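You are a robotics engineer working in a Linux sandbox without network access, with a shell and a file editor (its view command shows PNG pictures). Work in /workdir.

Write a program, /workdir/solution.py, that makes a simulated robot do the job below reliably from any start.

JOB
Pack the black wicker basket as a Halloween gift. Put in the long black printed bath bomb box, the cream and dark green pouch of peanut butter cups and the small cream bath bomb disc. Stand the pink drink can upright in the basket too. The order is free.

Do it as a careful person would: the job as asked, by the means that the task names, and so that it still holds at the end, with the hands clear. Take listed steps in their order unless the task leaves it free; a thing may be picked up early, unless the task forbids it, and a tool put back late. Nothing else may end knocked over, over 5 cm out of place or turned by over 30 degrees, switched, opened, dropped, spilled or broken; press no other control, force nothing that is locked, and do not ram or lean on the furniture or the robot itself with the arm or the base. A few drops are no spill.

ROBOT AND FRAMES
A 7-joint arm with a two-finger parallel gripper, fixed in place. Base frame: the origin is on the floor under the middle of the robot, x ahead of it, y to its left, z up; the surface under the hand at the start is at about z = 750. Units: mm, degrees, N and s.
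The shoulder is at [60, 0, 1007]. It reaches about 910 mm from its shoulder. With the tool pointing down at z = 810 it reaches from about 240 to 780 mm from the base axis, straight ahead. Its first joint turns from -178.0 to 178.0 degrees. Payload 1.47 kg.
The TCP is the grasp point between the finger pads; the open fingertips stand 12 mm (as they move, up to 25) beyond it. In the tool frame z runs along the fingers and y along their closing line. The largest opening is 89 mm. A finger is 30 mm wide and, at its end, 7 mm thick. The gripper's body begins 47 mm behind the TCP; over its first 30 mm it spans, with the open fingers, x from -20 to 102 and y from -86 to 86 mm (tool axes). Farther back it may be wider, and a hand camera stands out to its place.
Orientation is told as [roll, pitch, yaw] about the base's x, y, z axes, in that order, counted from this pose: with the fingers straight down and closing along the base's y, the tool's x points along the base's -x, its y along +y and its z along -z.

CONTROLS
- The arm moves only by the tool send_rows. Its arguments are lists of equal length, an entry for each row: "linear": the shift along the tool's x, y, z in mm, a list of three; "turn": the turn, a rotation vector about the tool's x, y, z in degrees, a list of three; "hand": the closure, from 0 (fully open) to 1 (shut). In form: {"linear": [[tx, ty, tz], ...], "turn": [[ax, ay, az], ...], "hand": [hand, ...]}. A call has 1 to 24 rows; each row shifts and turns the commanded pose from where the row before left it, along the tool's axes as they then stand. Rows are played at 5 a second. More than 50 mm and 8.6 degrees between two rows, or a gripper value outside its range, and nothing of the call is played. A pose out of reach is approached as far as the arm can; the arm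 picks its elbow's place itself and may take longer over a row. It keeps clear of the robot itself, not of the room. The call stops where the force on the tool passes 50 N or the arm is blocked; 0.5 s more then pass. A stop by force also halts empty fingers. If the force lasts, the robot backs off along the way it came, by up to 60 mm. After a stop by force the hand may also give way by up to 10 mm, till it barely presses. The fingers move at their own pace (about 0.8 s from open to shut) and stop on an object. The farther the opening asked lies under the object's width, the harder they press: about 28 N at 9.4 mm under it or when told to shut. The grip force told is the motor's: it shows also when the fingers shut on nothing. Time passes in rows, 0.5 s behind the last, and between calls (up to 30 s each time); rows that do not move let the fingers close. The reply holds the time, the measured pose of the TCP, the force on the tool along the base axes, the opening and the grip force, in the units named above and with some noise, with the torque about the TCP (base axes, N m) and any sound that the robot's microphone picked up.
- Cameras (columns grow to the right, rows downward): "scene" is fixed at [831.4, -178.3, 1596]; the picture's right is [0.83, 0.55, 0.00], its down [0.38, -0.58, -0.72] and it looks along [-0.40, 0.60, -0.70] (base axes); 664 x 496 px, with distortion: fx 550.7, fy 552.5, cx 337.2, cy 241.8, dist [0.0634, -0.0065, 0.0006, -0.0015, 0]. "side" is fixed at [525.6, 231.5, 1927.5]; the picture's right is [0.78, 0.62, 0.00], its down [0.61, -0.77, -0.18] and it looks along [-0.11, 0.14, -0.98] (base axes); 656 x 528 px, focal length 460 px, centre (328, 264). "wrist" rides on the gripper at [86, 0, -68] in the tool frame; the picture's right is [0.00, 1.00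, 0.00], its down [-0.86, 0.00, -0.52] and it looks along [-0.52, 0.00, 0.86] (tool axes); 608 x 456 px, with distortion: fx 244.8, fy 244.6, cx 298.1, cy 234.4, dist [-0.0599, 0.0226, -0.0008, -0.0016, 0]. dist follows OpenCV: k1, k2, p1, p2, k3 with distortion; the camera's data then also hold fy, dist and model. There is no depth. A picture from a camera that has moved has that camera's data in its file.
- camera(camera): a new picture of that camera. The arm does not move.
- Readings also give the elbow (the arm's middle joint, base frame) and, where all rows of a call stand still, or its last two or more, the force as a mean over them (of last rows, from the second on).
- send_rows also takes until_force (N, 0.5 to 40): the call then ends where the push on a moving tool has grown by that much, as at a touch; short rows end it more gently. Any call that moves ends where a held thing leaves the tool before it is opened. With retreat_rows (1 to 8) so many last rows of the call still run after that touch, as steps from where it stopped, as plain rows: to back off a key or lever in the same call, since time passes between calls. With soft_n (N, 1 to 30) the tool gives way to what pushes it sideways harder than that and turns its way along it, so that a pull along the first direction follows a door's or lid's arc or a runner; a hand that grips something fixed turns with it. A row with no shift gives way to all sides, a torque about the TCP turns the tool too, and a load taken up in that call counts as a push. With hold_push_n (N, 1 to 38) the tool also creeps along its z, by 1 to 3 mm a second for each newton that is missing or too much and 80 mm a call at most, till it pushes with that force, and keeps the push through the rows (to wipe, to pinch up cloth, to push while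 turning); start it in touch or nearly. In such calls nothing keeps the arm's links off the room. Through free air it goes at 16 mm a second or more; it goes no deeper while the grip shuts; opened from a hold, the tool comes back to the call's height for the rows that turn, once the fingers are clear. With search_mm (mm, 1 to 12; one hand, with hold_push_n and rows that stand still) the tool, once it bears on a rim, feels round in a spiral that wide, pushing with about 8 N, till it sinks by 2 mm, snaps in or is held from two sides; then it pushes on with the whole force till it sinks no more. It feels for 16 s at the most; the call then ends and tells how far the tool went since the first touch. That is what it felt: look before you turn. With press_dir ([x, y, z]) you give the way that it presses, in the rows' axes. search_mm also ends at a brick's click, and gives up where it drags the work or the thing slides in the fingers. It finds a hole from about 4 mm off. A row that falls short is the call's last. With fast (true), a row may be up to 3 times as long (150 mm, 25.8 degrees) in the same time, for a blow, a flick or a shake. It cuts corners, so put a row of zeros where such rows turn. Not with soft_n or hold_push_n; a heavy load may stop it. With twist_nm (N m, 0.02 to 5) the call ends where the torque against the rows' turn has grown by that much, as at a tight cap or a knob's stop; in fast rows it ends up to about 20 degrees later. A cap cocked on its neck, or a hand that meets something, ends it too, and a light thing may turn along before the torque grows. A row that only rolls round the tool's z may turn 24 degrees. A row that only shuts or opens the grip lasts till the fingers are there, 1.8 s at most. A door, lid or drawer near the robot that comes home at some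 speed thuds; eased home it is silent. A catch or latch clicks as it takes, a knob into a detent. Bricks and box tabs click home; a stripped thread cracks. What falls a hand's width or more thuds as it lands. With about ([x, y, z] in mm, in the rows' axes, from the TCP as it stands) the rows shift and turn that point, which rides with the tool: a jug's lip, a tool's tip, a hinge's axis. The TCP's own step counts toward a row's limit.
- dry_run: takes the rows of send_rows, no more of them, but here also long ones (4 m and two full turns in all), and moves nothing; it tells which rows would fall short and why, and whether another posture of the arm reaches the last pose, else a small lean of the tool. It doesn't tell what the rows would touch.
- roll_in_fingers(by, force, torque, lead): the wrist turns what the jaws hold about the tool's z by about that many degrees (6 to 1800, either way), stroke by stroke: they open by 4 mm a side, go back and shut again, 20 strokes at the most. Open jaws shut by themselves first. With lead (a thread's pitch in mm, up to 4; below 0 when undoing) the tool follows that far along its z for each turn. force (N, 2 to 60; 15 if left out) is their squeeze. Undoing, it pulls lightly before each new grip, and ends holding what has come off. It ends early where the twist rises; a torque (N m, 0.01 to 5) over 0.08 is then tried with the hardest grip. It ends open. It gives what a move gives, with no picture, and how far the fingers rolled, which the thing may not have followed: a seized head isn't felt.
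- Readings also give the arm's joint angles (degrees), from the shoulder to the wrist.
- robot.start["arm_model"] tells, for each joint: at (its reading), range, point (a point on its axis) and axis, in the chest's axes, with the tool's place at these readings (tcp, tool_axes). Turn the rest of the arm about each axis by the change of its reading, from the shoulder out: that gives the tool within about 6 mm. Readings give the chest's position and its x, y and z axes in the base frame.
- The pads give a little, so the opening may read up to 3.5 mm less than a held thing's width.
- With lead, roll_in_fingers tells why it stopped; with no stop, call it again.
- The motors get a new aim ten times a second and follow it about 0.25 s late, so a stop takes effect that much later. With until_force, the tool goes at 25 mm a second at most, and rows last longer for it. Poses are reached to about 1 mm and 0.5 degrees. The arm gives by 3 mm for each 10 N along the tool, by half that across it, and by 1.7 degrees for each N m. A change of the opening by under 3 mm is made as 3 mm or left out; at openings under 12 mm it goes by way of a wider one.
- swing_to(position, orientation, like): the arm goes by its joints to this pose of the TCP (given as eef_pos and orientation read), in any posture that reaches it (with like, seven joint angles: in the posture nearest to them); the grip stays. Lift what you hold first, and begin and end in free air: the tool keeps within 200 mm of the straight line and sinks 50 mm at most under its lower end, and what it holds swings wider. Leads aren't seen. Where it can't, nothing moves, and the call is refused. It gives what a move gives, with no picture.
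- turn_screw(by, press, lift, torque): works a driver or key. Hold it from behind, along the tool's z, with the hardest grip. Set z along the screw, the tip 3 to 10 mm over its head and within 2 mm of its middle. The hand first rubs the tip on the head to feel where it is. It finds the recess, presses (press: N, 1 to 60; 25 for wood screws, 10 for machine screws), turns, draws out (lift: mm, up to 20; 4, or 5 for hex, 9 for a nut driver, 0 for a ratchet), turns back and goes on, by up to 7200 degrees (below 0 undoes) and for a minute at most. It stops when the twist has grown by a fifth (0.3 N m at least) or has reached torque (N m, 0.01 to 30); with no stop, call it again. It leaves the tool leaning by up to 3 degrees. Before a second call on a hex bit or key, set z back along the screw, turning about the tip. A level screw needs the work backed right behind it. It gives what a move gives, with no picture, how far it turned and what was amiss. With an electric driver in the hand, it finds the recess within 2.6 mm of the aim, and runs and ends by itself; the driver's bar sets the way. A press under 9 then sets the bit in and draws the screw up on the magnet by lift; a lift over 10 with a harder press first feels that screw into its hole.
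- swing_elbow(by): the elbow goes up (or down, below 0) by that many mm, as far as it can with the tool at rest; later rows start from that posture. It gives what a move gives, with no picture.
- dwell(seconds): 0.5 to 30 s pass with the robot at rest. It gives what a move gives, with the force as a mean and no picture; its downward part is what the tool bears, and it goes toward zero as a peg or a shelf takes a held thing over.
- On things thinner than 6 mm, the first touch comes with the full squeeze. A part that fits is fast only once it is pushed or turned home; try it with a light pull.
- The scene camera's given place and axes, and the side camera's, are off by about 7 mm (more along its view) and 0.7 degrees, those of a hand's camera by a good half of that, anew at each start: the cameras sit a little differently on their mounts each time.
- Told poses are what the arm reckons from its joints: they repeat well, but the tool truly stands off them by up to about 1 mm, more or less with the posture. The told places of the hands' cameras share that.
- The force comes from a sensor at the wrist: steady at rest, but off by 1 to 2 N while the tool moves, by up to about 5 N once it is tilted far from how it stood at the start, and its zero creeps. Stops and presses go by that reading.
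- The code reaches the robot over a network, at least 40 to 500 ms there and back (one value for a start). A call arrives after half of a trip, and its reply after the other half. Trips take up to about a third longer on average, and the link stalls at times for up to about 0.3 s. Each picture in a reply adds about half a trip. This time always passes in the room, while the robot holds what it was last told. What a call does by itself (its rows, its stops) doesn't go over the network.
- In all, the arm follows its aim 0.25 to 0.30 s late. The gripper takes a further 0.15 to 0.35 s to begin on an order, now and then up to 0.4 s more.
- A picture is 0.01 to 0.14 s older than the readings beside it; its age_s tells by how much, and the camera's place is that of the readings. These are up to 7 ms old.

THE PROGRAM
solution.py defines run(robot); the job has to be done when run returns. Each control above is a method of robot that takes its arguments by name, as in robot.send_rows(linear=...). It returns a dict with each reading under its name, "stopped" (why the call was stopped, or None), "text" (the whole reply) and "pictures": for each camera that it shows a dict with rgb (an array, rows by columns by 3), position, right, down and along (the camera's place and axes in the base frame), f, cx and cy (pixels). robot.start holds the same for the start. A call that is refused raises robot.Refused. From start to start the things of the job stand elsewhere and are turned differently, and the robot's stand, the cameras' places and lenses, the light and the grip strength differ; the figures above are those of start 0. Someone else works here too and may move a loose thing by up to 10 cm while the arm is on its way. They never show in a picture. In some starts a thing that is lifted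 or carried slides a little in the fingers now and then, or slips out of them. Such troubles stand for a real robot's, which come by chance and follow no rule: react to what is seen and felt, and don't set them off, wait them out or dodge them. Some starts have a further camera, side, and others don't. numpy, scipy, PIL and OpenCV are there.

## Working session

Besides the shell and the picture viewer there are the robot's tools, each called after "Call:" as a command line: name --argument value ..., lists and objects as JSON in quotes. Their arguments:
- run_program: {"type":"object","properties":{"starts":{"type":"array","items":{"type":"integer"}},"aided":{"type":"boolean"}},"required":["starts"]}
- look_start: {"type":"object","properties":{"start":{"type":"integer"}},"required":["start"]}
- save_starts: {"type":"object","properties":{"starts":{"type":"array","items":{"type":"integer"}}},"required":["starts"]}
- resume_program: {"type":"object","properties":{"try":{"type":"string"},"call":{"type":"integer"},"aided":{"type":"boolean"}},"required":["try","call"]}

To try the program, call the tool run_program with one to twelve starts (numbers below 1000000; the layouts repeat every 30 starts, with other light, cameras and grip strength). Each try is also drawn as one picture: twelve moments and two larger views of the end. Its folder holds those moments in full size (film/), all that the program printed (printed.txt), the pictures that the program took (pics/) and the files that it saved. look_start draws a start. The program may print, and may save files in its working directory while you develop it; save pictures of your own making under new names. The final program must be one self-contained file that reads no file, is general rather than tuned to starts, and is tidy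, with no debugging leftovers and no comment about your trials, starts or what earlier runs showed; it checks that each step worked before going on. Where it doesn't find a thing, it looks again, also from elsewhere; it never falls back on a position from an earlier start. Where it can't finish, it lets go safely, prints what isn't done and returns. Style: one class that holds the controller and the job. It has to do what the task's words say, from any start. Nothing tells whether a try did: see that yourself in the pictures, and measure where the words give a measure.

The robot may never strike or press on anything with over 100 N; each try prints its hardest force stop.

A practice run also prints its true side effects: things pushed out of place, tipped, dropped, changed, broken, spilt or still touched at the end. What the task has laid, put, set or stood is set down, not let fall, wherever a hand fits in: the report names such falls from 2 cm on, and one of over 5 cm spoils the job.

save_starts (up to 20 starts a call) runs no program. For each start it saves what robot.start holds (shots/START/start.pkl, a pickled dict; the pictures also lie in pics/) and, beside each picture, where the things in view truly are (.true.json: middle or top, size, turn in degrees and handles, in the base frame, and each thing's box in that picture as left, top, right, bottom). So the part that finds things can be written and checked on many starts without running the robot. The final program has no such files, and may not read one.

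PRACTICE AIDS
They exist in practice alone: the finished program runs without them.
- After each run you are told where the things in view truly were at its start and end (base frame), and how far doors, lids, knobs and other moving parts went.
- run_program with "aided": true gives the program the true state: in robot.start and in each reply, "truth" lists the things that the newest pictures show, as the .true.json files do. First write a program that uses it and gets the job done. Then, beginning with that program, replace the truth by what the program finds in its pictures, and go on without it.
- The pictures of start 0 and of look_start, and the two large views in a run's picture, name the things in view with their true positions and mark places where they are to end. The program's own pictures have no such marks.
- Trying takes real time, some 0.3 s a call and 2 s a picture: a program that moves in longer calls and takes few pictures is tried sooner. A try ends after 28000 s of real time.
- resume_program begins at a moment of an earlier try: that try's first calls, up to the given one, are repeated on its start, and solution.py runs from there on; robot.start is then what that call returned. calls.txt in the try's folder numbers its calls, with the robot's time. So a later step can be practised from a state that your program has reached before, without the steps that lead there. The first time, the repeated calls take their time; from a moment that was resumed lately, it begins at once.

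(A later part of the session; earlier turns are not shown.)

```bash
cd /workdir && ls && wc -l core.py tail.py && grep RES runs/013_start{8,13}/log.txt
```

```text
cache
calib.pkl
calib.py
colstat.py
core.py
core_v0.py
core_v1.py
core_v2.py
exp_base.py
exp_pouch.py
f.sh
fitshape.py
geo.py
hullshape.py
key.sh
lib.py
mk.sh
mont.py
off.py
pics
runs
sets.py
shots
solution.py
start0
summ.py
t_10.py
t_col.py
t_exp.py
t_find.py
t_ov.py
t_perc.py
t_plan.py
t_plan2.py
t_pouch.py
tail.py
v
 1106 core.py
   90 tail.py
 1196 total
runs/013_start8/log.txt:[17 26s] RES h 172 open 1.7 w 1.9 hang 9 down 175 free [393.0, -411.0, 845.0]
runs/013_start8/log.txt:[30 44s] RES h 168 open 1.7 w 2.1 hang 23 down 182 free [391.0, -417.0, 845.0]
runs/013_start8/log.txt:[51 77s] RES h 164 open 1.7 w 1.9 hang 13 down 166 push40 [366.0, -464.0, 845.0]
runs/013_start8/log.txt:[64 96s] RES h 160 open 2.0 w -0.2 hang 173 down 150 free [336.0, -360.0, 774.0]
runs/013_start13/log.txt:[21 33s] RES h 172 open 1.6 w 2.2 hang 16 down 176 push20 [562.0, -368.0, 845.0]
runs/013_start13/log.txt:[35 56s] RES h 168 open 1.9 w 0.6 hang 108 down 160 free [557.0, -489.0, 777.0]
```

```bash
cd /workdir && sed -n 1,520p core.py
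```

```text
"""Pack the Halloween basket: bath bomb disc, bath bomb box, drink can (upright) and pouch.

The hand's camera surveys the table. Shape models are fitted to the outlines in its pictures,
and everything else on the table becomes a height map. Each thing is then gripped, carried and
set down along a path that is checked for reach and room, and the basket is looked at again.
Lengths are in mm, angles in degrees, forces in N.
"""
import contextlib
import itertools
from types import SimpleNamespace as Record

import cv2
import numpy as np
from scipy.optimize import least_squares
from scipy.spatial import ConvexHull
from scipy.spatial.transform import Rotation


# ---------------------------------------------------------------- geometry helpers

def unit(v):
    return v / np.maximum(np.linalg.norm(v, axis=-1, keepdims=True), 1e-9)


def dot(a, b):
    return np.sum(a * b, axis=-1)


def turn(axes, degrees):
    return Rotation.from_euler(axes, degrees, degrees=True).as_matrix()


def wrap(degrees, period=360):
    return (degrees + period / 2) % period - period / 2


def ramp(x, zero, one):
    return np.clip((x - zero) / (one - zero), 0, 1)


def round_kernel(radius):
    return cv2.getStructuringElement(cv2.MORPH_ELLIPSE, (2 * radius + 1, 2 * radius + 1))


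def corners(xs, ys, zs):
    return np.array(list(itertools.product(xs, ys, zs)), float)


def circle(radius, z):
    a = np.radians(np.arange(0, 360, 18))
    return np.c_[radius * np.cos(a), radius * np.sin(a), np.full(len(a), z)]


def rounded_rectangle(half_x, half_y, radius, z):
    a = np.radians([0, 30, 60, 90])
    quarter = np.c_[half_x - radius + radius * np.cos(a), half_y - radius + radius * np.sin(a)]
    return np.array([[sx * x, sy * y, z] for sx in (-1, 1) for sy in (-1, 1) for x, y in quarter])


def lens(half_x, back, front, seam, z):
    """Cross-section of the pouch: two arcs that meet in its side seams."""
    t = np.array([-1, -0.75, -0.4, 0, 0.4, 0.75, 1])
    return np.array([[half_x * s, seam + (y - seam) * (1 - s * s), z] for s in t for y in (back, front)])


def skin(parts, spacing):
    """Points spread over the surfaces of convex parts."""
    points = []
    for part in parts:
        for a, b, c in part[ConvexHull(part).simplices]:
            n = int(max(np.linalg.norm([b - a, c - a, c - b], axis=1)) / spacing * 2) + 1
            i, j = np.triu_indices(n + 1)
            points.append(a + np.outer(i, b - a) / n + np.outer(n - j, c - a) / n)
    points = np.concatenate(list(parts) + points)
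    keep = np.unique(np.round(points / spacing), axis=0, return_index=True)[1]
    return np.concatenate(list(parts) + [points[keep]])


# ---------------------------------------------------------------- the robot

SHOULDER = np.array([60.0, 0.0, 1007.0])
UPPER_ARM, FOREARM = 297.7, 351.2
WRIST_BACK, WRIST_SIDE = 247.0, 76.0   # from the TCP to the middle of the wrist
MAX_SPAN, MIN_SPAN = 641.0, 215.0      # usable distances from shoulder to wrist
HAND_DOWN = np.diag([-1.0, 1.0, -1.0])
FULL_OPENING = 89.0
UP = np.array([0.0, 0.0, 1.0])
HAND_BODY = [
    np.r_[corners((-20, 20), (-52, 52), (-47,)), corners((-36, 36), (-52, 52), (-100, -150))],
    np.r_[circle(50, -150), circle(55, -290)],                    # wrist
    corners((-58, -30), (-20, 20), (-85, -165)),                  # box on the hand's back
    corners((66, 108), (-20, 20), (-100, -48)),                   # camera
    np.r_[corners((75, 105), (-10, 10), (-100,)), corners((30, 55), (-10, 10), (-160,))],
]


def finger_parts(opening):
    """Convex parts of both fingers and their links, in the tool frame."""
    pad = opening / 2
    joint = -91 + np.sqrt(55**2 - (pad - 9) ** 2)
    parts = []
    for s in (-1, 1):
        tip = corners((-15, 15), (s * pad, s * (pad + 7)), (joint + 61,))
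        root = corners((-15, 15), (s * pad, s * (pad + 13)), (joint + 24,))
        knob = corners((-16, 16), (s * (pad + 33),), (joint + 13,))
        knuckle = corners((-16, 16), (s * (pad + 12), s * (pad + 41)), (joint,))
        pivot = corners((-17, 17), (s * 20, s * 52), (-97,))
        parts += [np.r_[tip, root], np.r_[root, knob, knuckle], np.r_[knuckle, pivot]]
    return parts


def posture(pos, rot):
    """Elbow-up joint angles for tool poses, and the wrist's place as seen from the shoulder."""
    x, z = rot[..., 0], rot[..., 2]
    wrist = back = pos - WRIST_BACK * z - SHOULDER
    for _ in range(8):
        span = np.clip(np.linalg.norm(wrist, axis=-1), 60, UPPER_ARM + FOREARM - 0.01)
        swing = np.arctan2(wrist[..., 1], wrist[..., 0])
        rise = np.arctan2(wrist[..., 2], np.hypot(wrist[..., 0], wrist[..., 1]))
        upper = rise + np.arccos((UPPER_ARM**2 + span**2 - FOREARM**2) / (2 * UPPER_ARM * span))
        lower = rise - np.arccos((FOREARM**2 + span**2 - UPPER_ARM**2) / (2 * FOREARM * span)) - np.radians(12.75)
        fore = np.stack([np.cos(lower) * np.cos(swing), np.cos(lower) * np.sin(swing), np.sin(lower)], -1)
        side = np.stack([-np.sin(swing), np.cos(swing), 0 * swing], -1)
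        ahead = unit(np.cross(z, side))
        bend = dot(fore, ahead)[..., None]
        sideways = fore - dot(fore, z)[..., None] * z - bend * ahead
        out = unit(ahead * (bend**2 + 0.02) + sideways * bend)    # damped where the wrist is straight
        wrist = back - WRIST_SIDE * out
    hinge = np.cross(out, z)
    shoulder = np.radians(79.84) - upper
    joints = [swing, shoulder, 0 * swing, np.pi / 2 - shoulder - lower,
              np.arctan2(dot(np.cross(side, hinge), fore), dot(side, hinge)),
              np.arctan2(dot(fore, out), dot(fore, z)),
              np.arctan2(dot(np.cross(out, x), z), dot(out, x))]
    return np.degrees(np.stack(joints, -1)), wrist


def reachable(pos, rot):
    joints, wrist = posture(pos, rot)
    span = np.linalg.norm(wrist, axis=-1)
    return ((span < MAX_SPAN) & (span > MIN_SPAN) & (np.hypot(wrist[..., 0], wrist[..., 1]) > 170)
            & (wrist[..., 2] > -90) & (abs(joints[..., 0]) < 125) & (abs(joints[..., 4]) < 100)
            & (joints[..., 5] > -15) & (joints[..., 5] < 135) & (abs(joints[..., 6]) < 165))


def drawn_in(pos, rot):
    """The tool positions, moved towards the robot as far as the arm's length needs."""
    pos = np.array(pos, float)
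    inward = -unit((pos - SHOULDER) * [1, 1, 0])
    for _ in range(12):
        excess = np.linalg.norm(posture(pos, rot)[1], axis=-1) - (MAX_SPAN - 1)
        if np.all(excess < 0.3):
            break
        pos += inward * np.maximum(excess, 0)[..., None]
    return pos


# ---------------------------------------------------------------- the things

TABLE_Z = 750.0
BASKET_FLOOR_Z = 756.0
RIM_HEIGHT, HANDLE_HEIGHT = 144.0, 193.0
_POUCH_TOP = np.r_[lens(78, -14, 28, -1, 28), lens(82, 14, 19, -3, 97.5)]

# Convex parts of each thing as it stands, about its middle, with x along its length.
SHAPES = {
    "basket": [np.r_[rounded_rectangle(163, 113, 22, -72), rounded_rectangle(184, 134, 22, 64),
                     rounded_rectangle(180, 130, 22, 72)]],
    "disc": [(np.r_[circle(25, -8), circle(25, 8)][:, [0, 2, 1]] - [0, 0, 1.5]).clip([-25, -8, -23.5])],
    "box": [corners((-126, 126), (-18, 18), (-54, 54))],
    "can": [np.r_[circle(27, -57.5), circle(33, -50), circle(33, 44), circle(27, 57.5)]],
    "pouch": [np.r_[lens(70, -26, 30, 0, -97.5), lens(75, -35, 37, 0, -40), lens(78, -14, 28, -1, 28)],
              _POUCH_TOP[_POUCH_TOP[:, 0] <= 0], _POUCH_TOP[_POUCH_TOP[:, 0] >= 0]],
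}
TITLES = {"disc": "bath bomb disc", "box": "bath bomb box", "can": "drink can",
          "pouch": "pouch of peanut butter cups", "basket": "basket"}

# The ways a thing can rest: its turn from standing, its middle's height, the period of its yaw.
RESTS = {
    "basket": {"standing": (np.eye(3), 72, 180)},
    "disc": {"standing": (np.eye(3), 23.5, 180), "lying": (turn("x", 90), 8, 15)},
    "box": {"standing": (np.eye(3), 54, 180), "lying": (turn("x", 90), 18, 180)},
    "can": {"standing": (np.eye(3), 57.5, 15), "lying": (turn("y", 90), 33, 180)},
    "pouch": {"standing": (np.eye(3), 97.5, 360), "lying": (turn("x", 94), 30, 360)},
}


def grip_kind(width, opening, height, **choices):
    """A way to grip: the thing's width there, the opening to come with and the TCP's height over its foot.

    The choices, in the thing's frame: yaws of the fingers' flat sides, tilts of the hand in that plane, leans
    and skews out of it (which the thing follows as the fingers close), offsets along it, how much higher the
    grip may be, and the rest in which the thing is set down.
    """
    usual = dict(yaws=(0, 180), tilts=range(-40, 41, 5), leans=(0,), skews=(0,), along=(0,), slack=12, ends="standing")
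    return Record(width=width, opening=opening, height=height, **{**usual, **choices})


ANY_YAW, ANY_LEAN = range(0, 360, 15), range(-30, 31, 3)
GRIPS = {
    ("disc", "standing"): [grip_kind(16, 48, 33), grip_kind(50, 76, 31, yaws=(90, 270)),
                           grip_kind(16, 64, 33, skews=(-30, -15, 15, 30))],
    ("disc", "lying"): [grip_kind(50, 76, 26, yaws=ANY_YAW, ends="lying")],
    ("box", "standing"): [grip_kind(36, 76, 80, leans=ANY_LEAN, along=(0, -25, 25))],
    ("can", "standing"): [grip_kind(66, 89, 85, yaws=ANY_YAW)],
    ("pouch", "standing"): [grip_kind(2, 89, 155, leans=ANY_LEAN, slack=22)],
}

# Where each thing is meant to stand (along and across the basket, turn), in the order of packing.
SLOTS = {"disc": (-85, -48, 0), "box": (0, -19, -9), "can": (-76, 59, 0), "pouch": (66, 49, -9)}

# Viewpoints of the survey: azimuth from the table's middle, radius, height, tilt and roll.
SURVEY = ([(a, 450, 1230, 33, 0) for a in (-60, -20, 20, 60)] + [(a, 660, 1190, 28, 0) for a in (51, 17, -17, -51)]
          + [(-25, 520, 1150, 5, -100), (25, 520, 1150, 5, 100)])

# The map of the table: square cells, rows along y and columns along x.
CELL = 4.0
MAP_ORIGIN = np.array([-500.0, -1100.0])
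MAP_SIZE = (425, 550)
MAP_X, MAP_Y = np.meshgrid(MAP_ORIGIN[0] + CELL * np.arange(MAP_SIZE[0]),
                           MAP_ORIGIN[1] + CELL * np.arange(MAP_SIZE[1]))
MAP_RADIUS = np.hypot(MAP_X - SHOULDER[0], MAP_Y - SHOULDER[1])
LEVEL, LEVELS = 6.0, 70       # the room above the table is mapped in layers
TRAVEL_Z = 1130.0             # the empty hand swings at this height or above
CARRY_GAP = 35.0              # room kept under a carried thing, which may hang lower than planned


def placed(name, rest, xy, yaw, inside=False):
    """A thing resting on the table or on the basket's floor."""
    tipped, height, _ = RESTS[name][rest]
    c, s = np.cos(np.radians(yaw)), np.sin(np.radians(yaw))
    frame = np.array([[c, -s, 0], [s, c, 0], [0, 0, 1]])
    ground = BASKET_FLOOR_Z if inside else TABLE_Z
    return Record(name=name, rest=rest, yaw=yaw, inside=inside, ground=ground, frame=frame,
                  rot=frame @ tipped, pos=np.array([xy[0], xy[1], ground + height]))


def parts_of(thing):
    return [part @ thing.rot.T + thing.pos for part in SHAPES[thing.name]]


def visible_parts(thing):
    """The parts that stand out in a picture: of the black box in the black basket, only its printed top."""
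    parts = parts_of(thing)
    if thing.name == "box" and thing.inside:
        return [parts[0][parts[0][:, 2] > thing.pos[2]]]
    return parts


def to_cells(points):
    return np.round((points[..., :2] - MAP_ORIGIN) / CELL).astype(np.int32)


def bearing(point):
    return np.degrees(np.arctan2(point[1] - SHOULDER[1], point[0] - SHOULDER[0]))


def viewpoint(azimuth, radius, z, tilt, roll=0):
    """A tool pose over the table. Rolled by 0, the camera is on the hand's far side; tilted by 31, it looks down."""
    pos = SHOULDER * [1, 1, 0] + turn("z", azimuth) @ [radius, 0, z]
    return pos, turn("z", azimuth + roll) @ turn("y", -tilt) @ turn("z", 180) @ HAND_DOWN


def upward(pos, rot, z):
    """The path straight up to height z, as far as the arm's length lets it be straight."""
    rises = np.linspace(0, max(z - pos[2], 0), 2 + int(max(z - pos[2], 0) / 25))
    rots = np.tile(rot, (len(rises), 1, 1))
    return drawn_in(pos + np.outer(rises, UP), rots), rots


def across(start, goal, long_way):
    """The path between two tool poses, round the robot; the hand spins the short or the long way."""
    change = goal[1] @ start[1].T
    x, y, z, w = Rotation.from_matrix(change).as_quat()
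    spin = wrap(2 * np.degrees(np.arctan2(z, w)))
    tip = Rotation.from_matrix(turn("z", -spin) @ change).as_rotvec()
    spin -= 360 * np.sign(spin) * long_way
    t = np.linspace(0, 1, 2 + int(max(np.linalg.norm(goal[0] - start[0]) / 25, abs(spin) / 6,
                                      np.degrees(np.linalg.norm(tip)) / 3)))
    rots = turn("z", spin * t[:, None]) @ Rotation.from_rotvec(np.outer(t, tip)).as_matrix() @ start[1]
    ends = [[bearing(p), np.hypot(*(p - SHOULDER)[:2]), p[2]] for p in (start[0], goal[0])]
    azimuth, radius, z = np.linspace(*ends, len(t)).T
    pos = np.c_[radius * np.cos(np.radians(azimuth)), radius * np.sin(np.radians(azimuth)), z] + SHOULDER * [1, 1, 0]
    return drawn_in(pos, rots), rots


def joined(*paths):
    return tuple(np.concatenate(halves) for halves in zip(*paths))


def part_of(path, start, end):
    return path[0][start:end], path[1][start:end]


def backward(path):
    return path[0][::-1], path[1][::-1]


def swept(points, path):
    """Points of the tool frame at each pose of the path."""
    return points @ path[1].transpose(0, 2, 1) + path[0][:, None]


def squeeze(room, wanted):
    """The cost of having less room than wanted."""
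    return np.where(room < 1, np.inf, 150 * np.maximum(1 - room / wanted, 0) ** 2)


class Setback(Exception):
    """A step did not go as planned; the scene has to be looked at afresh."""


class BasketPacker:
    def __init__(self, robot):
        self.robot = robot
        self.note(robot.start)
        self.closure = 0.0
        self.mount = None                     # correction of the hand camera's told pose
        self.cloth_colours = {}               # per camera, as last seen
        self.scene_views = []                 # the table as the survey found it
        self.things = {}
        self.basket = None
        self.held = None
        self.table = None
        self.clutter = None
        self.skins = {name: skin(parts, 10) for name, parts in SHAPES.items() if name != "basket"}
        self.handled = set()
        self.idle_looks = 0
        self.last_seen = {}
        self.hand_skins = {}
        self.room_map = None

    # ------------------------------------------------------------ pictures

    def look(self):
        """A view from the hand's camera, without what the hand and its load hide."""
        hidden = finger_parts(self.opening) + HAND_BODY[:1]
        return self.make_view("wrist", self.robot.camera(camera="wrist"), [part @ self.rot.T + self.pos for part in hidden])

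    def look_at_scene(self):
        return self.make_view("scene", self.robot.camera(camera="scene"))

    def make_view(self, camera, reply, hidden=()):
        """An undistorted picture with its colour classes; hidden are parts that block the view."""
        picture = reply["pictures"][camera]
        lens_matrix = np.array([[picture["f"], 0, picture["cx"]],
                                [0, picture.get("fy", picture["f"]), picture["cy"]], [0, 0, 1]])
        rgb = np.ascontiguousarray(picture["rgb"], np.uint8)
        rgb = cv2.undistort(rgb, lens_matrix, np.array(picture.get("dist", [0] * 5), float))
        view = Record(camera=camera, rgb=rgb, lens=lens_matrix, hidden=hidden,
                      told_eye=np.array(picture["position"], float),
                      told_axes=np.c_[picture["right"], picture["down"], picture["along"]])
        self.classify(view)
        self.aim(view)
        return view

    def aim(self, view):
        """Set the view's projection from the mount correction, and mask what the hand hides."""
        mount = np.zeros(6) if self.mount is None or view.camera != "wrist" else self.mount
        view.eye = view.told_eye + view.told_axes @ mount[:3]
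        view.project = view.lens @ (view.told_axes @ Rotation.from_rotvec(mount[3:], degrees=True).as_matrix()).T
        view.free = (view.rgb.max(axis=2) > 0) & ~self.mask(view, view.hidden, 22 if self.mount is None else 9)

    def classify(self, view):
        """Soft colour classes of the pixels, with the yellow cloth as the reference for the light."""
        rgb = view.rgb.astype(np.float32) + 1
        red, green, blue = rgb.transpose(2, 0, 1)
        yellow = (blue < 0.33 * green) & (green > 0.68 * red) & (green < 1.05 * red) & (red > 70)
        if yellow.sum() > 8000:
            self.cloth_colours[view.camera] = np.median(rgb[yellow], axis=0)
        cloth_red, cloth_green, _ = map(float, self.cloth_colours.get(view.camera, (190, 155, 15)))
        cast = cloth_green / cloth_red / 0.84
        g, b = green / red / cast, blue / green / cast
        light = np.maximum(red, green) / cloth_red
        view.cloth = ramp(b, 0.55, 0.25) * ramp(g, 0.66, 0.74) * ramp(g, 1.02, 0.95) * ramp(light, 0.3, 0.5)
        view.dark = ramp(light, 0.55, 0.3) * (1 - view.cloth)
        pale = ramp(b, 0.25, 0.55) * ramp(light, 0.3, 0.45)
        view.green = pale * ramp(g - 0.3 * b, 0.74, 0.8) * ramp(red, 250, 235)
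        view.cream = pale * ramp(g - 0.17 * b, 0.7, 0.745) * (1 - view.green)
        view.teal = ramp(g, 1.05, 1.2) * ramp(light, 0.65, 0.5) * ramp(light, 0.08, 0.14)
        view.pink = ramp(g - 0.2 * b, 0.65, 0.6) * ramp(b, 0.45, 0.65) * ramp(light, 0.3, 0.45)
        view.orange = ramp(g, 0.72, 0.62) * ramp(b, 0.65, 0.45) * ramp(light, 0.3, 0.45)

    @staticmethod
    def outlines(view, parts):
        """The parts' convex outlines in the picture, in sixteenths of a pixel."""
        outlines = []
        for part in parts:
            q = (part - view.eye) @ view.project.T
            if q[:, 2].max() > 10:
                pixels = q[:, :2] / np.maximum(q[:, 2:], 10)
                outlines.append(cv2.convexHull(np.round(pixels * 16).astype(np.int32)))
        return outlines

    def mask(self, view, parts, grow=0):
        mask = np.zeros(view.rgb.shape[:2], np.uint8)
        for outline in self.outlines(view, parts):
            cv2.fillConvexPoly(mask, outline, 1, cv2.LINE_8, 4)
        return (cv2.dilate(mask, round_kernel(grow)) if grow else mask) > 0

    @staticmethod
    def on_map(view, image, z, interpolation=cv2.INTER_LINEAR):
        """The image laid onto the map, as if all that it shows were at height z."""
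        cell_to_ray = np.c_[[CELL, 0, 0], [0, CELL, 0], np.r_[MAP_ORIGIN, z] - view.eye]
        ahead = view.project[2] @ cell_to_ray
        laid = cv2.warpPerspective(image, view.project @ cell_to_ray, MAP_SIZE,
                                   flags=interpolation | cv2.WARP_INVERSE_MAP)
        return laid * (np.add.outer(ahead[1] * np.arange(MAP_SIZE[1]), ahead[0] * np.arange(MAP_SIZE[0]))
                       + ahead[2] > 10)

    def calibrate(self, views):
        """Correct the camera's mount so that features seen in two views have rays that meet."""
        sift, features = cv2.SIFT_create(1500, contrastThreshold=0.02), []
        for view in views:
            points, descriptors = sift.detectAndCompute(cv2.cvtColor(view.rgb, cv2.COLOR_RGB2GRAY),
                                                        view.free.astype(np.uint8))
            rays = np.array([[*p.pt, 1] for p in points]).reshape(-1, 3) @ np.linalg.inv(view.lens).T
            features.append((rays, descriptors))
        pairs = []
        for (i, (rays_i, of_i)), (j, (rays_j, of_j)) in itertools.combinations(enumerate(features), 2):
            if min(len(rays_i), len(rays_j)) > 2:
                pairs += [(i, j, *rays_i[a.queryIdx], *rays_j[a.trainIdx])
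                          for a, b in cv2.BFMatcher().knnMatch(of_i, of_j, k=2) if a.distance < 0.7 * b.distance]
        if len(pairs) < 60:
            return
        pairs = np.array(pairs)
        first, second = pairs[:, 0].astype(int), pairs[:, 1].astype(int)
        told_axes, told_eyes = np.array([v.told_axes for v in views]), np.array([v.told_eye for v in views])

        def misses(mount):
            axes = told_axes @ Rotation.from_rotvec(mount[3:], degrees=True).as_matrix()
            eyes = told_eyes + told_axes @ mount[:3]
            ray_a = np.einsum("nij,nj->ni", axes[first], pairs[:, 2:5])
            ray_b = np.einsum("nij,nj->ni", axes[second], pairs[:, 5:8])
            normal_a, normal_b = (np.cross(eyes[second] - eyes[first], ray) for ray in (ray_a, ray_b))
            spread = np.sqrt(dot(normal_a, normal_a) + dot(normal_b, normal_b))
            return views[0].lens[0, 0] * dot(normal_a, ray_b) / spread

        sound = abs(misses(np.zeros(6))) < 4
        likely_size = np.array([4, 4, 4, 0.4, 0.4, 0.4])
        self.mount = least_squares(lambda mount: np.r_[misses(mount)[sound], 0.3 * mount / likely_size],
                                   np.zeros(6), loss="cauchy", f_scale=0.4).x
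        for view in views:
            self.aim(view)

    # ------------------------------------------------------------ finding things

    def evidence(self, view, name, inside):
        """Per pixel, how much it speaks for (up to 1) or against (down to -1) showing the thing."""
        def kernel(mm):
            return round_kernel(int(round(mm * view.lens[0, 0] / max(view.eye[2] - TABLE_Z - 100, 120))))

        def in_basket(half_u, half_v, height):
            level = rounded_rectangle(half_u, half_v, 15, TABLE_Z + height - self.basket.pos[2])
            return self.mask(view, [level @ self.basket.rot.T + self.basket.pos])

        seen, ground = view.free, view.cloth
        if inside:
            others = [part for t in self.things.values() if t.inside and t.name != name for part in parts_of(t)]
            seen = seen & in_basket(171, 121, RIM_HEIGHT) & ~self.mask(view, others, 4)
            ground = np.maximum(view.cloth, view.dark)
        if name == "basket":
            own, gaps = np.maximum(view.dark, view.orange * cv2.dilate(view.dark, round_kernel(3))), 5
            ground = np.maximum(ground, 0.5)
        elif name == "box" and inside:
            seen = seen & in_basket(150, 100, 6)
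            prints = cv2.morphologyEx(np.float32(view.dark < 0.9), cv2.MORPH_TOPHAT, kernel(12)) * seen
            own, gaps = cv2.dilate(prints, kernel(9)), 14
        elif name == "box":
            own, gaps = view.dark, 4
        elif name == "can":
            own, gaps = np.minimum(view.pink + view.cream + 0.6 * view.orange * (not inside), 1), 3
        elif name == "pouch":
            own, gaps = np.minimum(view.cream + view.teal, 1), 6
        else:
            own, gaps = view.cream, 0
        own = cv2.morphologyEx(own * seen, cv2.MORPH_CLOSE, kernel(gaps))
        if name != "basket" and not inside:
            hull = self.mask(view, parts_of(self.basket), 2)
            seen = seen & ~(hull if name == "box" else hull & (own < 0.5))
        value = np.float32((own - (1 - own) * (0.3 + 0.7 * ground)) * seen)
        return Record(view=view, seen=seen, value=value, smooth=cv2.GaussianBlur(value, (0, 0), 1.5))

    def support(self, clues, thing):
        """The evidence summed over the thing's outlines in all views."""
        total, parts = 0.0, visible_parts(thing)
        for clue in clues:
            outlines = self.outlines(clue.view, parts)
            if not outlines:
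                continue
            points = np.concatenate(outlines)[:, 0] // 16
            left, top = np.maximum(points.min(axis=0) - 1, 0)
            right, bottom = np.maximum(points.max(axis=0) + 3, 0)
            window = clue.smooth[top:bottom, left:right]
            if window.size:
                cover = np.zeros(window.shape, np.uint8)
                for outline in outlines:
                    cv2.fillConvexPoly(cover, outline - 16 * np.int32([left, top]), 255, cv2.LINE_AA, 4)
                total += float(np.vdot(window, cover)) / 255
        return total

    def refine(self, clues, thing, steps=(8, 4, 2, 1)):
        """Shift and turn the thing till its outlines have the best support, and rate the fit."""
        turn_per_mm = 57.3 / np.abs(np.concatenate(SHAPES[thing.name]) @ RESTS[thing.name][thing.rest][0].T)[:, :2].max()
        moves = [(1, 0, 0), (-1, 0, 0), (0, 1, 0), (0, -1, 0)]
        if RESTS[thing.name][thing.rest][2] >= 180:
            moves += [(0, 0, turn_per_mm), (0, 0, -turn_per_mm)]
        best = self.support(clues, thing)
        for step in steps:
            for _ in range(12):
                before = best
                for along, across, yaw in moves:
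                    tried = placed(thing.name, thing.rest, thing.pos + thing.frame @ [step * along, step * across, 0],
                                   thing.yaw + step * yaw, thing.inside)
                    score = self.support(clues, tried)
                    if score > best + 0.05:
                        thing, best = tried, score
                if best == before:
                    break
        return self.rate(clues, thing)
```

```bash
cd /workdir && sed -n 520,830p core.py
```

```text
        return self.rate(clues, thing)

    def rate(self, clues, thing):
        """Give the thing a quality: its colour within its outlines, and bare ground just outside them."""
        within, around = [], []
        for clue in clues:
            view, parts = clue.view, visible_parts(thing)
            pixels_per_mm = view.lens[0, 0] / np.linalg.norm(thing.pos - view.eye)
            ring = (self.mask(view, parts, 2 + int(11 * pixels_per_mm))
                    & ~self.mask(view, parts, 1 + int(2 * pixels_per_mm)))
            cover, value = self.mask(view, parts) & clue.seen, clue.value
            if thing.name == "can":    # its metal lid may look dark
                lid = self.mask(view, [circle(27, 57.5) @ thing.rot.T + thing.pos])
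                value = np.where(lid, np.maximum(value, 0.5 - 1.5 * view.cloth), value)
            within.append([layer[cover] for layer in (value, view.pink, view.green, view.cloth)])
            around.append(clue.value[ring & clue.seen])
        within, around = np.concatenate(within, axis=1), np.concatenate(around)
        thing.pixels = within.shape[1]
        thing.fill, thing.pink, thing.green, thing.bare = within.sum(axis=1) / (thing.pixels + 20)
        thing.spill = (around + 1).sum() / (2 * len(around) + 1)
        thing.quality = thing.fill - thing.spill
        return thing

    def search(self, views, name, inside):
        """Fits of the thing at its most likely places, on the table or in the basket, best first."""
        clues = [self.evidence(view, name, inside) for view in views]
        region = self.table & (MAP_RADIUS < 1000)
        if name != "basket":
            u, v = self.basket_coordinates(self.basket)
            within = (abs(u) < 160) & (abs(v) < 110)
            region = within if inside else region & ~within
        fits = []
        for rest, (_, height, period) in RESTS[name].items():
            z = (BASKET_FLOOR_Z if inside else TABLE_Z) + height
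            votes = sum(self.on_map(clue.view, clue.value, z) for clue in clues)
            voters = sum(self.on_map(clue.view, clue.seen.astype(np.float32), z) for clue in clues)
            votes = (votes / (voters + 0.5)).astype(np.float32)
            yaws = np.arange(0, min(period, 180), 15)
            matches = np.array([cv2.filter2D(votes, -1, self.footprint_kernel(name, rest, yaw)) for yaw in yaws])
            match = np.where(region, matches.max(axis=0), -9)
            for _ in range(4):
                row, column = np.unravel_index(match.argmax(), match.shape)
                xy, yaw = (MAP_X[row, column], MAP_Y[row, column]), yaws[matches[:, row, column].argmax()]
                fits += [self.refine(clues, placed(name, rest, xy, yaw + flip, inside))
                         for flip in range(0, max(period, 180), 180)]
                match[np.hypot(MAP_X - xy[0], MAP_Y - xy[1]) < 70] = -9
        return sorted(fits, key=lambda fit: -fit.quality)

    @staticmethod
    def footprint_kernel(name, rest, yaw):
        """A filter that answers to the thing's footprint standing out from its surroundings."""
        points = np.concatenate(parts_of(placed(name, rest, (0, 0), yaw)))[:, :2] / CELL
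        half = int(np.abs(points).max()) + 6
        inner = np.zeros((2 * half + 1, 2 * half + 1), np.uint8)
        cv2.fillConvexPoly(inner, cv2.convexHull(np.round(points + half).astype(np.int32)), 1)
        ring = cv2.dilate(inner, round_kernel(5)) - cv2.dilate(inner, round_kernel(1))
        return (inner / inner.sum() - 0.6 * ring / ring.sum()).astype(np.float32)

    @staticmethod
    def basket_coordinates(basket):
        x, y = MAP_X - basket.pos[0], MAP_Y - basket.pos[1]
        return x * basket.frame[0, 0] + y * basket.frame[1, 0], x * basket.frame[0, 1] + y * basket.frame[1, 1]

    def cloth_cells(self, views):
        cells = sum(self.on_map(view, (view.cloth > 0.5) * view.free * np.float32(1), TABLE_Z) for view in views)
        return cv2.morphologyEx((cells > 0.5).astype(np.uint8), cv2.MORPH_OPEN, round_kernel(4)) > 0

    def map_table(self, views):
        table = np.zeros(MAP_X.shape, np.uint8)
        cloth = cv2.findNonZero(self.cloth_cells(views).astype(np.uint8))
        if cloth is not None:
            cv2.fillConvexPoly(table, cv2.convexHull(cloth), 1)
        self.table = table > 0

    def map_clutter(self, views):
        """Heights of whatever else is on the table: columns that no view sees the cloth through."""
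        known = [part for thing in (self.basket, *self.things.values()) for part in parts_of(thing)]
        known += [corners((u - 8, u + 8), (-62, 62), (60, HANDLE_HEIGHT - 70)) @ self.basket.rot.T + self.basket.pos
                  for u in (-180, 180)]
        verdicts = []
        for view in views:
            cloth = cv2.morphologyEx((view.cloth > 0.6).astype(np.uint8), cv2.MORPH_OPEN, round_kernel(2))
            verdicts.append((1 + cloth) * (view.free & ~self.mask(view, known, 4)).astype(np.uint8))
        standing = cv2.erode(self.table.astype(np.uint8), round_kernel(4)) > 0
        self.clutter = np.zeros(MAP_X.shape, np.float32)
        for z in np.arange(TABLE_Z + 10, TABLE_Z + 380, 10):
            standing &= np.max([self.on_map(view, verdict, z, cv2.INTER_NEAREST)
                                for view, verdict in zip(views, verdicts)], axis=0) == 1
            standing = cv2.morphologyEx(standing.astype(np.uint8), cv2.MORPH_OPEN, round_kernel(1)) > 0
            self.clutter[standing] = z + 10

    @staticmethod
    def belief(fit, expected):
        """The fit's quality, less what speaks against it: its colours, lying, being far off or far from expected."""
        near = 0 if expected is None else ramp(np.hypot(*(fit.pos - expected)[:2]), 300, 130)
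        belief = fit.quality + 0.12 * near - 0.2 * ramp(np.hypot(*(fit.pos - SHOULDER)[:2]), 860, 1000)
        if fit.rest == "lying":
            belief -= 0.32 - 0.2 * near
        if fit.name == "can":
            belief -= ramp(fit.pink, 0.5, 0.7) + 0.5 * ramp(fit.pink, 0.1, 0)
        if fit.name == "pouch":
            belief -= ramp(fit.green, 0.25, 0.5)
        return belief

    def find(self, name, table_views, basket_views=()):
        """The most believable fit of the thing on the table or in the basket, or None."""
        fits = self.search(table_views, name, False)
        if name in self.handled:
            fits += self.search(basket_views, name, True)
        best = max(fits, key=lambda fit: self.belief(fit, self.last_seen.get(name)))
        if self.belief(best, self.last_seen.get(name)) < 0.25:
            return None
        self.last_seen[name] = best.pos
        return best

    def refit(self, views, thing):
        return self.refine([self.evidence(view, thing.name, thing.inside) for view in views], thing, (4, 2, 1))

    def survey(self, offset):
        """Look over the whole table, and find the basket, the things and the clutter."""
        edge = np.where(self.table, MAP_RADIUS, np.inf).argmin()
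        middle = bearing((MAP_X.flat[edge], MAP_Y.flat[edge]) if self.table.any() else self.pos) + offset
        views, self.scene_views = [], []
        for azimuth, *rest in SURVEY:
            self.swing(*viewpoint(middle + azimuth, *rest))
            views.append(self.look())
            if abs(azimuth) >= 60:
                self.scene_views.append(self.look_at_scene())
        if self.mount is None:
            self.calibrate(views)
        self.map_table(views)
        basket = self.find("basket", views)
        if basket is None:
            raise Setback("the basket was not found")
        self.set_basket(basket)
        basket_views = self.inspect() if self.handled else ()
        self.things = {name: thing for name, thing in self.things.items() if thing.inside}
        for name in ("pouch", "can", "disc", "box"):
            if name not in self.things:
                fit = self.find(name, views, basket_views)
                if fit:
                    self.things[name] = fit
        self.map_clutter(views)

    def inspect(self):
        """Look into the basket from both ends, and forget whatever is not in it as it was thought to be."""
        views = []
        for side in (-1, 1):
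            spot = self.basket.pos + self.basket.frame @ [-40 * side, 0, 0]
            self.swing(*viewpoint(bearing(spot), np.hypot(*(spot - SHOULDER)[:2]), TRAVEL_Z, 15, 90 * side))
            if self.closure:
                self.open_to(FULL_OPENING)
            views.append(self.look())
        self.set_basket(self.refit(views, self.basket))
        for name, thing in list(self.things.items()):
            if thing.inside:
                fit = self.refit(views, thing)
                hidden = name in ("disc", "box") and fit.pixels < 150
                if name == "can":
                    best = max([fit] + self.search(views, name, True), key=lambda fit: self.belief(fit, thing.pos))
                    if best.rest != "standing" or self.belief(best, thing.pos) < 0.25:
                        del self.things[name]
                elif not hidden and fit.fill < 0.2:
                    del self.things[name]
        return views

    def check_unmoved(self, things):
        """Make sure that the scene camera sees no more cloth within the things' outlines than it did in the survey."""
        views = [self.look_at_scene()] + self.scene_views
        cloths = [cv2.morphologyEx(np.uint8(view.cloth > 0.5), cv2.MORPH_OPEN, round_kernel(2)) for view in views]
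        for thing in things:
            outline = self.mask(views[0], parts_of(thing))
            now, *before = (cloth[outline].sum() / (outline.sum() + 1) for cloth in cloths)
            if now > max(before) + (0.04 if thing.name == "basket" else 0.3):
                raise Setback(f"the {TITLES[thing.name]} has been moved")

    def set_basket(self, fit):
        """Take the basket's new pose, with its y axis away from the robot; its contents go along."""
        old = self.basket
        flip = 180 if dot(fit.frame[:, 1], fit.pos - SHOULDER if old is None else old.frame[:, 1]) < 0 else 0
        self.basket = new = placed("basket", "standing", fit.pos, fit.yaw + flip)
        for name, thing in self.things.items():
            if thing.inside:
                xy = new.pos + new.frame @ old.frame.T @ (thing.pos - old.pos)
                self.things[name] = placed(name, thing.rest, xy, thing.yaw + new.yaw - old.yaw, True)

    # ------------------------------------------------------------ planning

    def map_room(self, without):
        """For each layer, how far each cell is from whatever reaches up into that layer."""
        heights = self.clutter.copy()
        u, v = np.abs(self.basket_coordinates(self.basket))
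        wall = np.maximum.reduce([u - 158, v - 108, (u + v - 256) * 0.7])
        walled = (u < 187) & (v < 137) & (wall > -2)
        heights[(u < 187) & (v < 137)] = 0
        heights[walled] = TABLE_Z + RIM_HEIGHT * ramp(wall[walled], -4, 11)
        heights[(abs(u - 180) < 11) & (v < 62)] = TABLE_Z + HANDLE_HEIGHT
        for name, thing in self.things.items():
            if name != without:
                points = self.skins[name] @ thing.rot.T + thing.pos
                tops = np.zeros(heights.shape, np.float32)
                np.maximum.at(tops, tuple(to_cells(points).T[::-1]), points[:, 2])
                heights = np.maximum(heights, cv2.morphologyEx(tops, cv2.MORPH_CLOSE, np.ones((5, 5))))
        layers = [cv2.distanceTransform(np.uint8(heights < TABLE_Z + LEVEL * (k - 1)), cv2.DIST_L2, 5)
                  for k in range(LEVELS)]
        self.room_map = np.uint8(CELL * (np.clip(layers, 0.5, 25) - 0.5))

    def room_cells(self, points):
        """The points' places in the flattened room map."""
        cells = to_cells(points).clip(60, np.array(MAP_SIZE) - 61)
        layer = ((points[..., 2] - TABLE_Z) / LEVEL).astype(np.int32).clip(1, LEVELS - 1)
        return (layer * MAP_SIZE[1] + cells[..., 1]) * MAP_SIZE[0] + cells[..., 0]

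    def room(self, points):
        """The least sideways distance from the points to an obstacle."""
        return float(self.room_map.ravel()[self.room_cells(points)].min())

    def hand_skin(self, opening):
        if opening not in self.hand_skins:
            self.hand_skins[opening] = np.r_[skin(HAND_BODY, 16), skin(finger_parts(opening), 9)]
        return self.hand_skins[opening]

    def arm_room(self, path, opening):
        """The room for the hand, the wrist and the forearm's underside along a path."""
        wrist = posture(*path)[1]
        forearm = np.concatenate([(SHOULDER + wrist * [share, share, 1])[:, None] + circle(45, -45 + 100 * (1 - share))
                                  for share in (1, 0.85, 0.7)], axis=1)
        return min(self.room(swept(self.hand_skin(opening), path)), self.room(forearm))

    def grips(self, thing):
        """The reachable grips on the thing that leave room for the open hand, cheapest first."""
        top = np.concatenate(parts_of(thing))[:, 2].max() - thing.ground
        found = []
        for kind in GRIPS.get((thing.name, thing.rest), ()):
            for tilt in kind.tilts:
                tilted = turn("y", tilt) @ HAND_DOWN
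                height = max(kind.height, top + 7 - (np.concatenate(HAND_BODY) @ tilted[2]).min(),
                             3 - (np.concatenate(finger_parts(kind.width)) @ tilted[2]).min())
                if height > kind.height + kind.slack:
                    continue
                yaw, lean, skew, along = np.array(list(itertools.product(kind.yaws, kind.leans, kind.skews, kind.along))).T
                square = thing.frame @ turn("z", yaw[:, None]) @ tilted
                rot = thing.frame @ turn("xz", np.c_[lean, yaw + skew]) @ tilted
                offset = np.outer(along, thing.frame[:, 0]) + (thing.ground + height - thing.pos[2]) * UP
                pos = thing.pos + offset
                cost = (0.5 * abs(tilt) + 2 * abs(lean) + abs(skew) + 15 * ((lean != 0) | (skew != 0))
                        + 0.6 * abs(along) + height - kind.height + 0.1 * abs(posture(pos, rot)[0][:, 6]))
                for k in np.flatnonzero(reachable(pos, rot) & reachable(pos - 50 * rot[..., 2], rot)):
                    hold = Record(name=thing.name, width=kind.width, rest=kind.ends, rot=square[k].T @ thing.rot,
                                  pos=-square[k].T @ offset[k], lean=rot[k].T @ square[k])
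                    found.append(Record(cost=cost[k], pos=pos[k], rot=rot[k], opening=kind.opening, hold=hold,
                                        tilt=tilt, lean=lean[k] + skew[k]))
        return sorted(found, key=lambda grip: grip.cost)

    @staticmethod
    def approach(pos, rot):
        """The path from the travelling height to a grip; its last five poses run along the fingers."""
        rots = np.tile(rot, (5, 1, 1))
        last = drawn_in(pos - np.outer([100, 75, 50, 25, 0], rot[:, 2]), rots), rots
        return joined(backward(upward(last[0][0], rot, TRAVEL_Z)), last)

    def slot(self, name):
        u, v, yaw = SLOTS[name]
        return placed(name, "standing", self.basket.pos + self.basket.frame @ [u, v, 0], self.basket.yaw + yaw, True)

    def packed(self, name):
        thing = self.things.get(name)
        return thing is not None and thing.inside and (name != "can" or thing.rest == "standing")

    def places(self, hold, inside):
        """The best spots for the held thing in the basket or on the table, at different turns, cheapest first."""
        name, rooms, found = hold.name, self.room_map.ravel(), []
        unclaimed = np.ones(MAP_X.shape, np.uint8)
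        for other in SLOTS:
            if other != name and not self.packed(other):
                cv2.fillConvexPoly(unclaimed, cv2.convexHull(to_cells(np.concatenate(parts_of(self.slot(other))))), 0)
        to_claims = CELL * cv2.distanceTransform(unclaimed, cv2.DIST_L2, 5).clip(0, 9).ravel()
        u, v = np.abs(self.basket_coordinates(self.basket))
        if inside:
            wish, wanted, spots = self.slot(name), 20, np.flatnonzero((u < 150) & (v < 100))
            spins = range(0, 360, 15) if name in ("disc", "can") else (0, 180, -9, 171, 9, 189)
        else:
            wish, wanted, spins = placed(name, "standing", self.last_seen[name], 0), 90, range(0, 360, 20)
            spots = np.flatnonzero((cv2.erode(np.uint8(self.table), round_kernel(30)) > 0) & ((u > 200) | (v > 150))
                                   & (MAP_RADIUS < 720) & (MAP_X % 20 == 0) & (MAP_Y % 20 == 0))
        column, row = to_cells(wish.pos)
        home = row * MAP_SIZE[0] + column
        moves = (spots - home)[:, None]
        shifts = np.c_[MAP_X.flat[spots] - MAP_X.flat[home], MAP_Y.flat[spots] - MAP_Y.flat[home], 0 * spots]
        for spin in spins:
            target = placed(name, hold.rest, wish.pos, wish.yaw + spin, inside)
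            rot = target.rot @ hold.rot.T
            pos = target.pos - rot @ hold.pos
            own = np.unique(self.room_cells(self.skins[name] @ target.rot.T + target.pos))
            hand = np.unique(self.room_cells(self.hand_skin(self.release_opening(hold)) @ rot.T + pos))
            cost = (0.2 * np.linalg.norm(shifts, axis=1) + squeeze(rooms[moves + own].min(axis=1), wanted)
                    + squeeze(to_claims[moves + np.unique(own % MAP_X.size)].min(axis=1) + 1, 14))
            kept = np.argsort(cost)[:500]
            tool = pos + shifts[kept], np.tile(rot, (len(kept), 1, 1))
            cost = (cost[kept] + squeeze(rooms[moves[kept] + hand].min(axis=1), 0.65 * wanted)
                    + np.where(reachable(*tool), 0.1 * abs(posture(*tool)[0][:, 6]), np.inf))
            if np.isfinite(cost).any():
                shift = shifts[kept[cost.argmin()]]
                found.append(Record(cost=cost.min(), pos=pos + shift, rot=rot,
                                    thing=placed(name, hold.rest, target.pos + shift, target.yaw, inside)))
        return sorted(found, key=lambda place: place.cost)[:4]

    @staticmethod
    def release_opening(hold):
        """The pouch springs back and follows the fingers, so they open fully for it."""
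        return FULL_OPENING if hold.name == "pouch" else hold.width + 14
```

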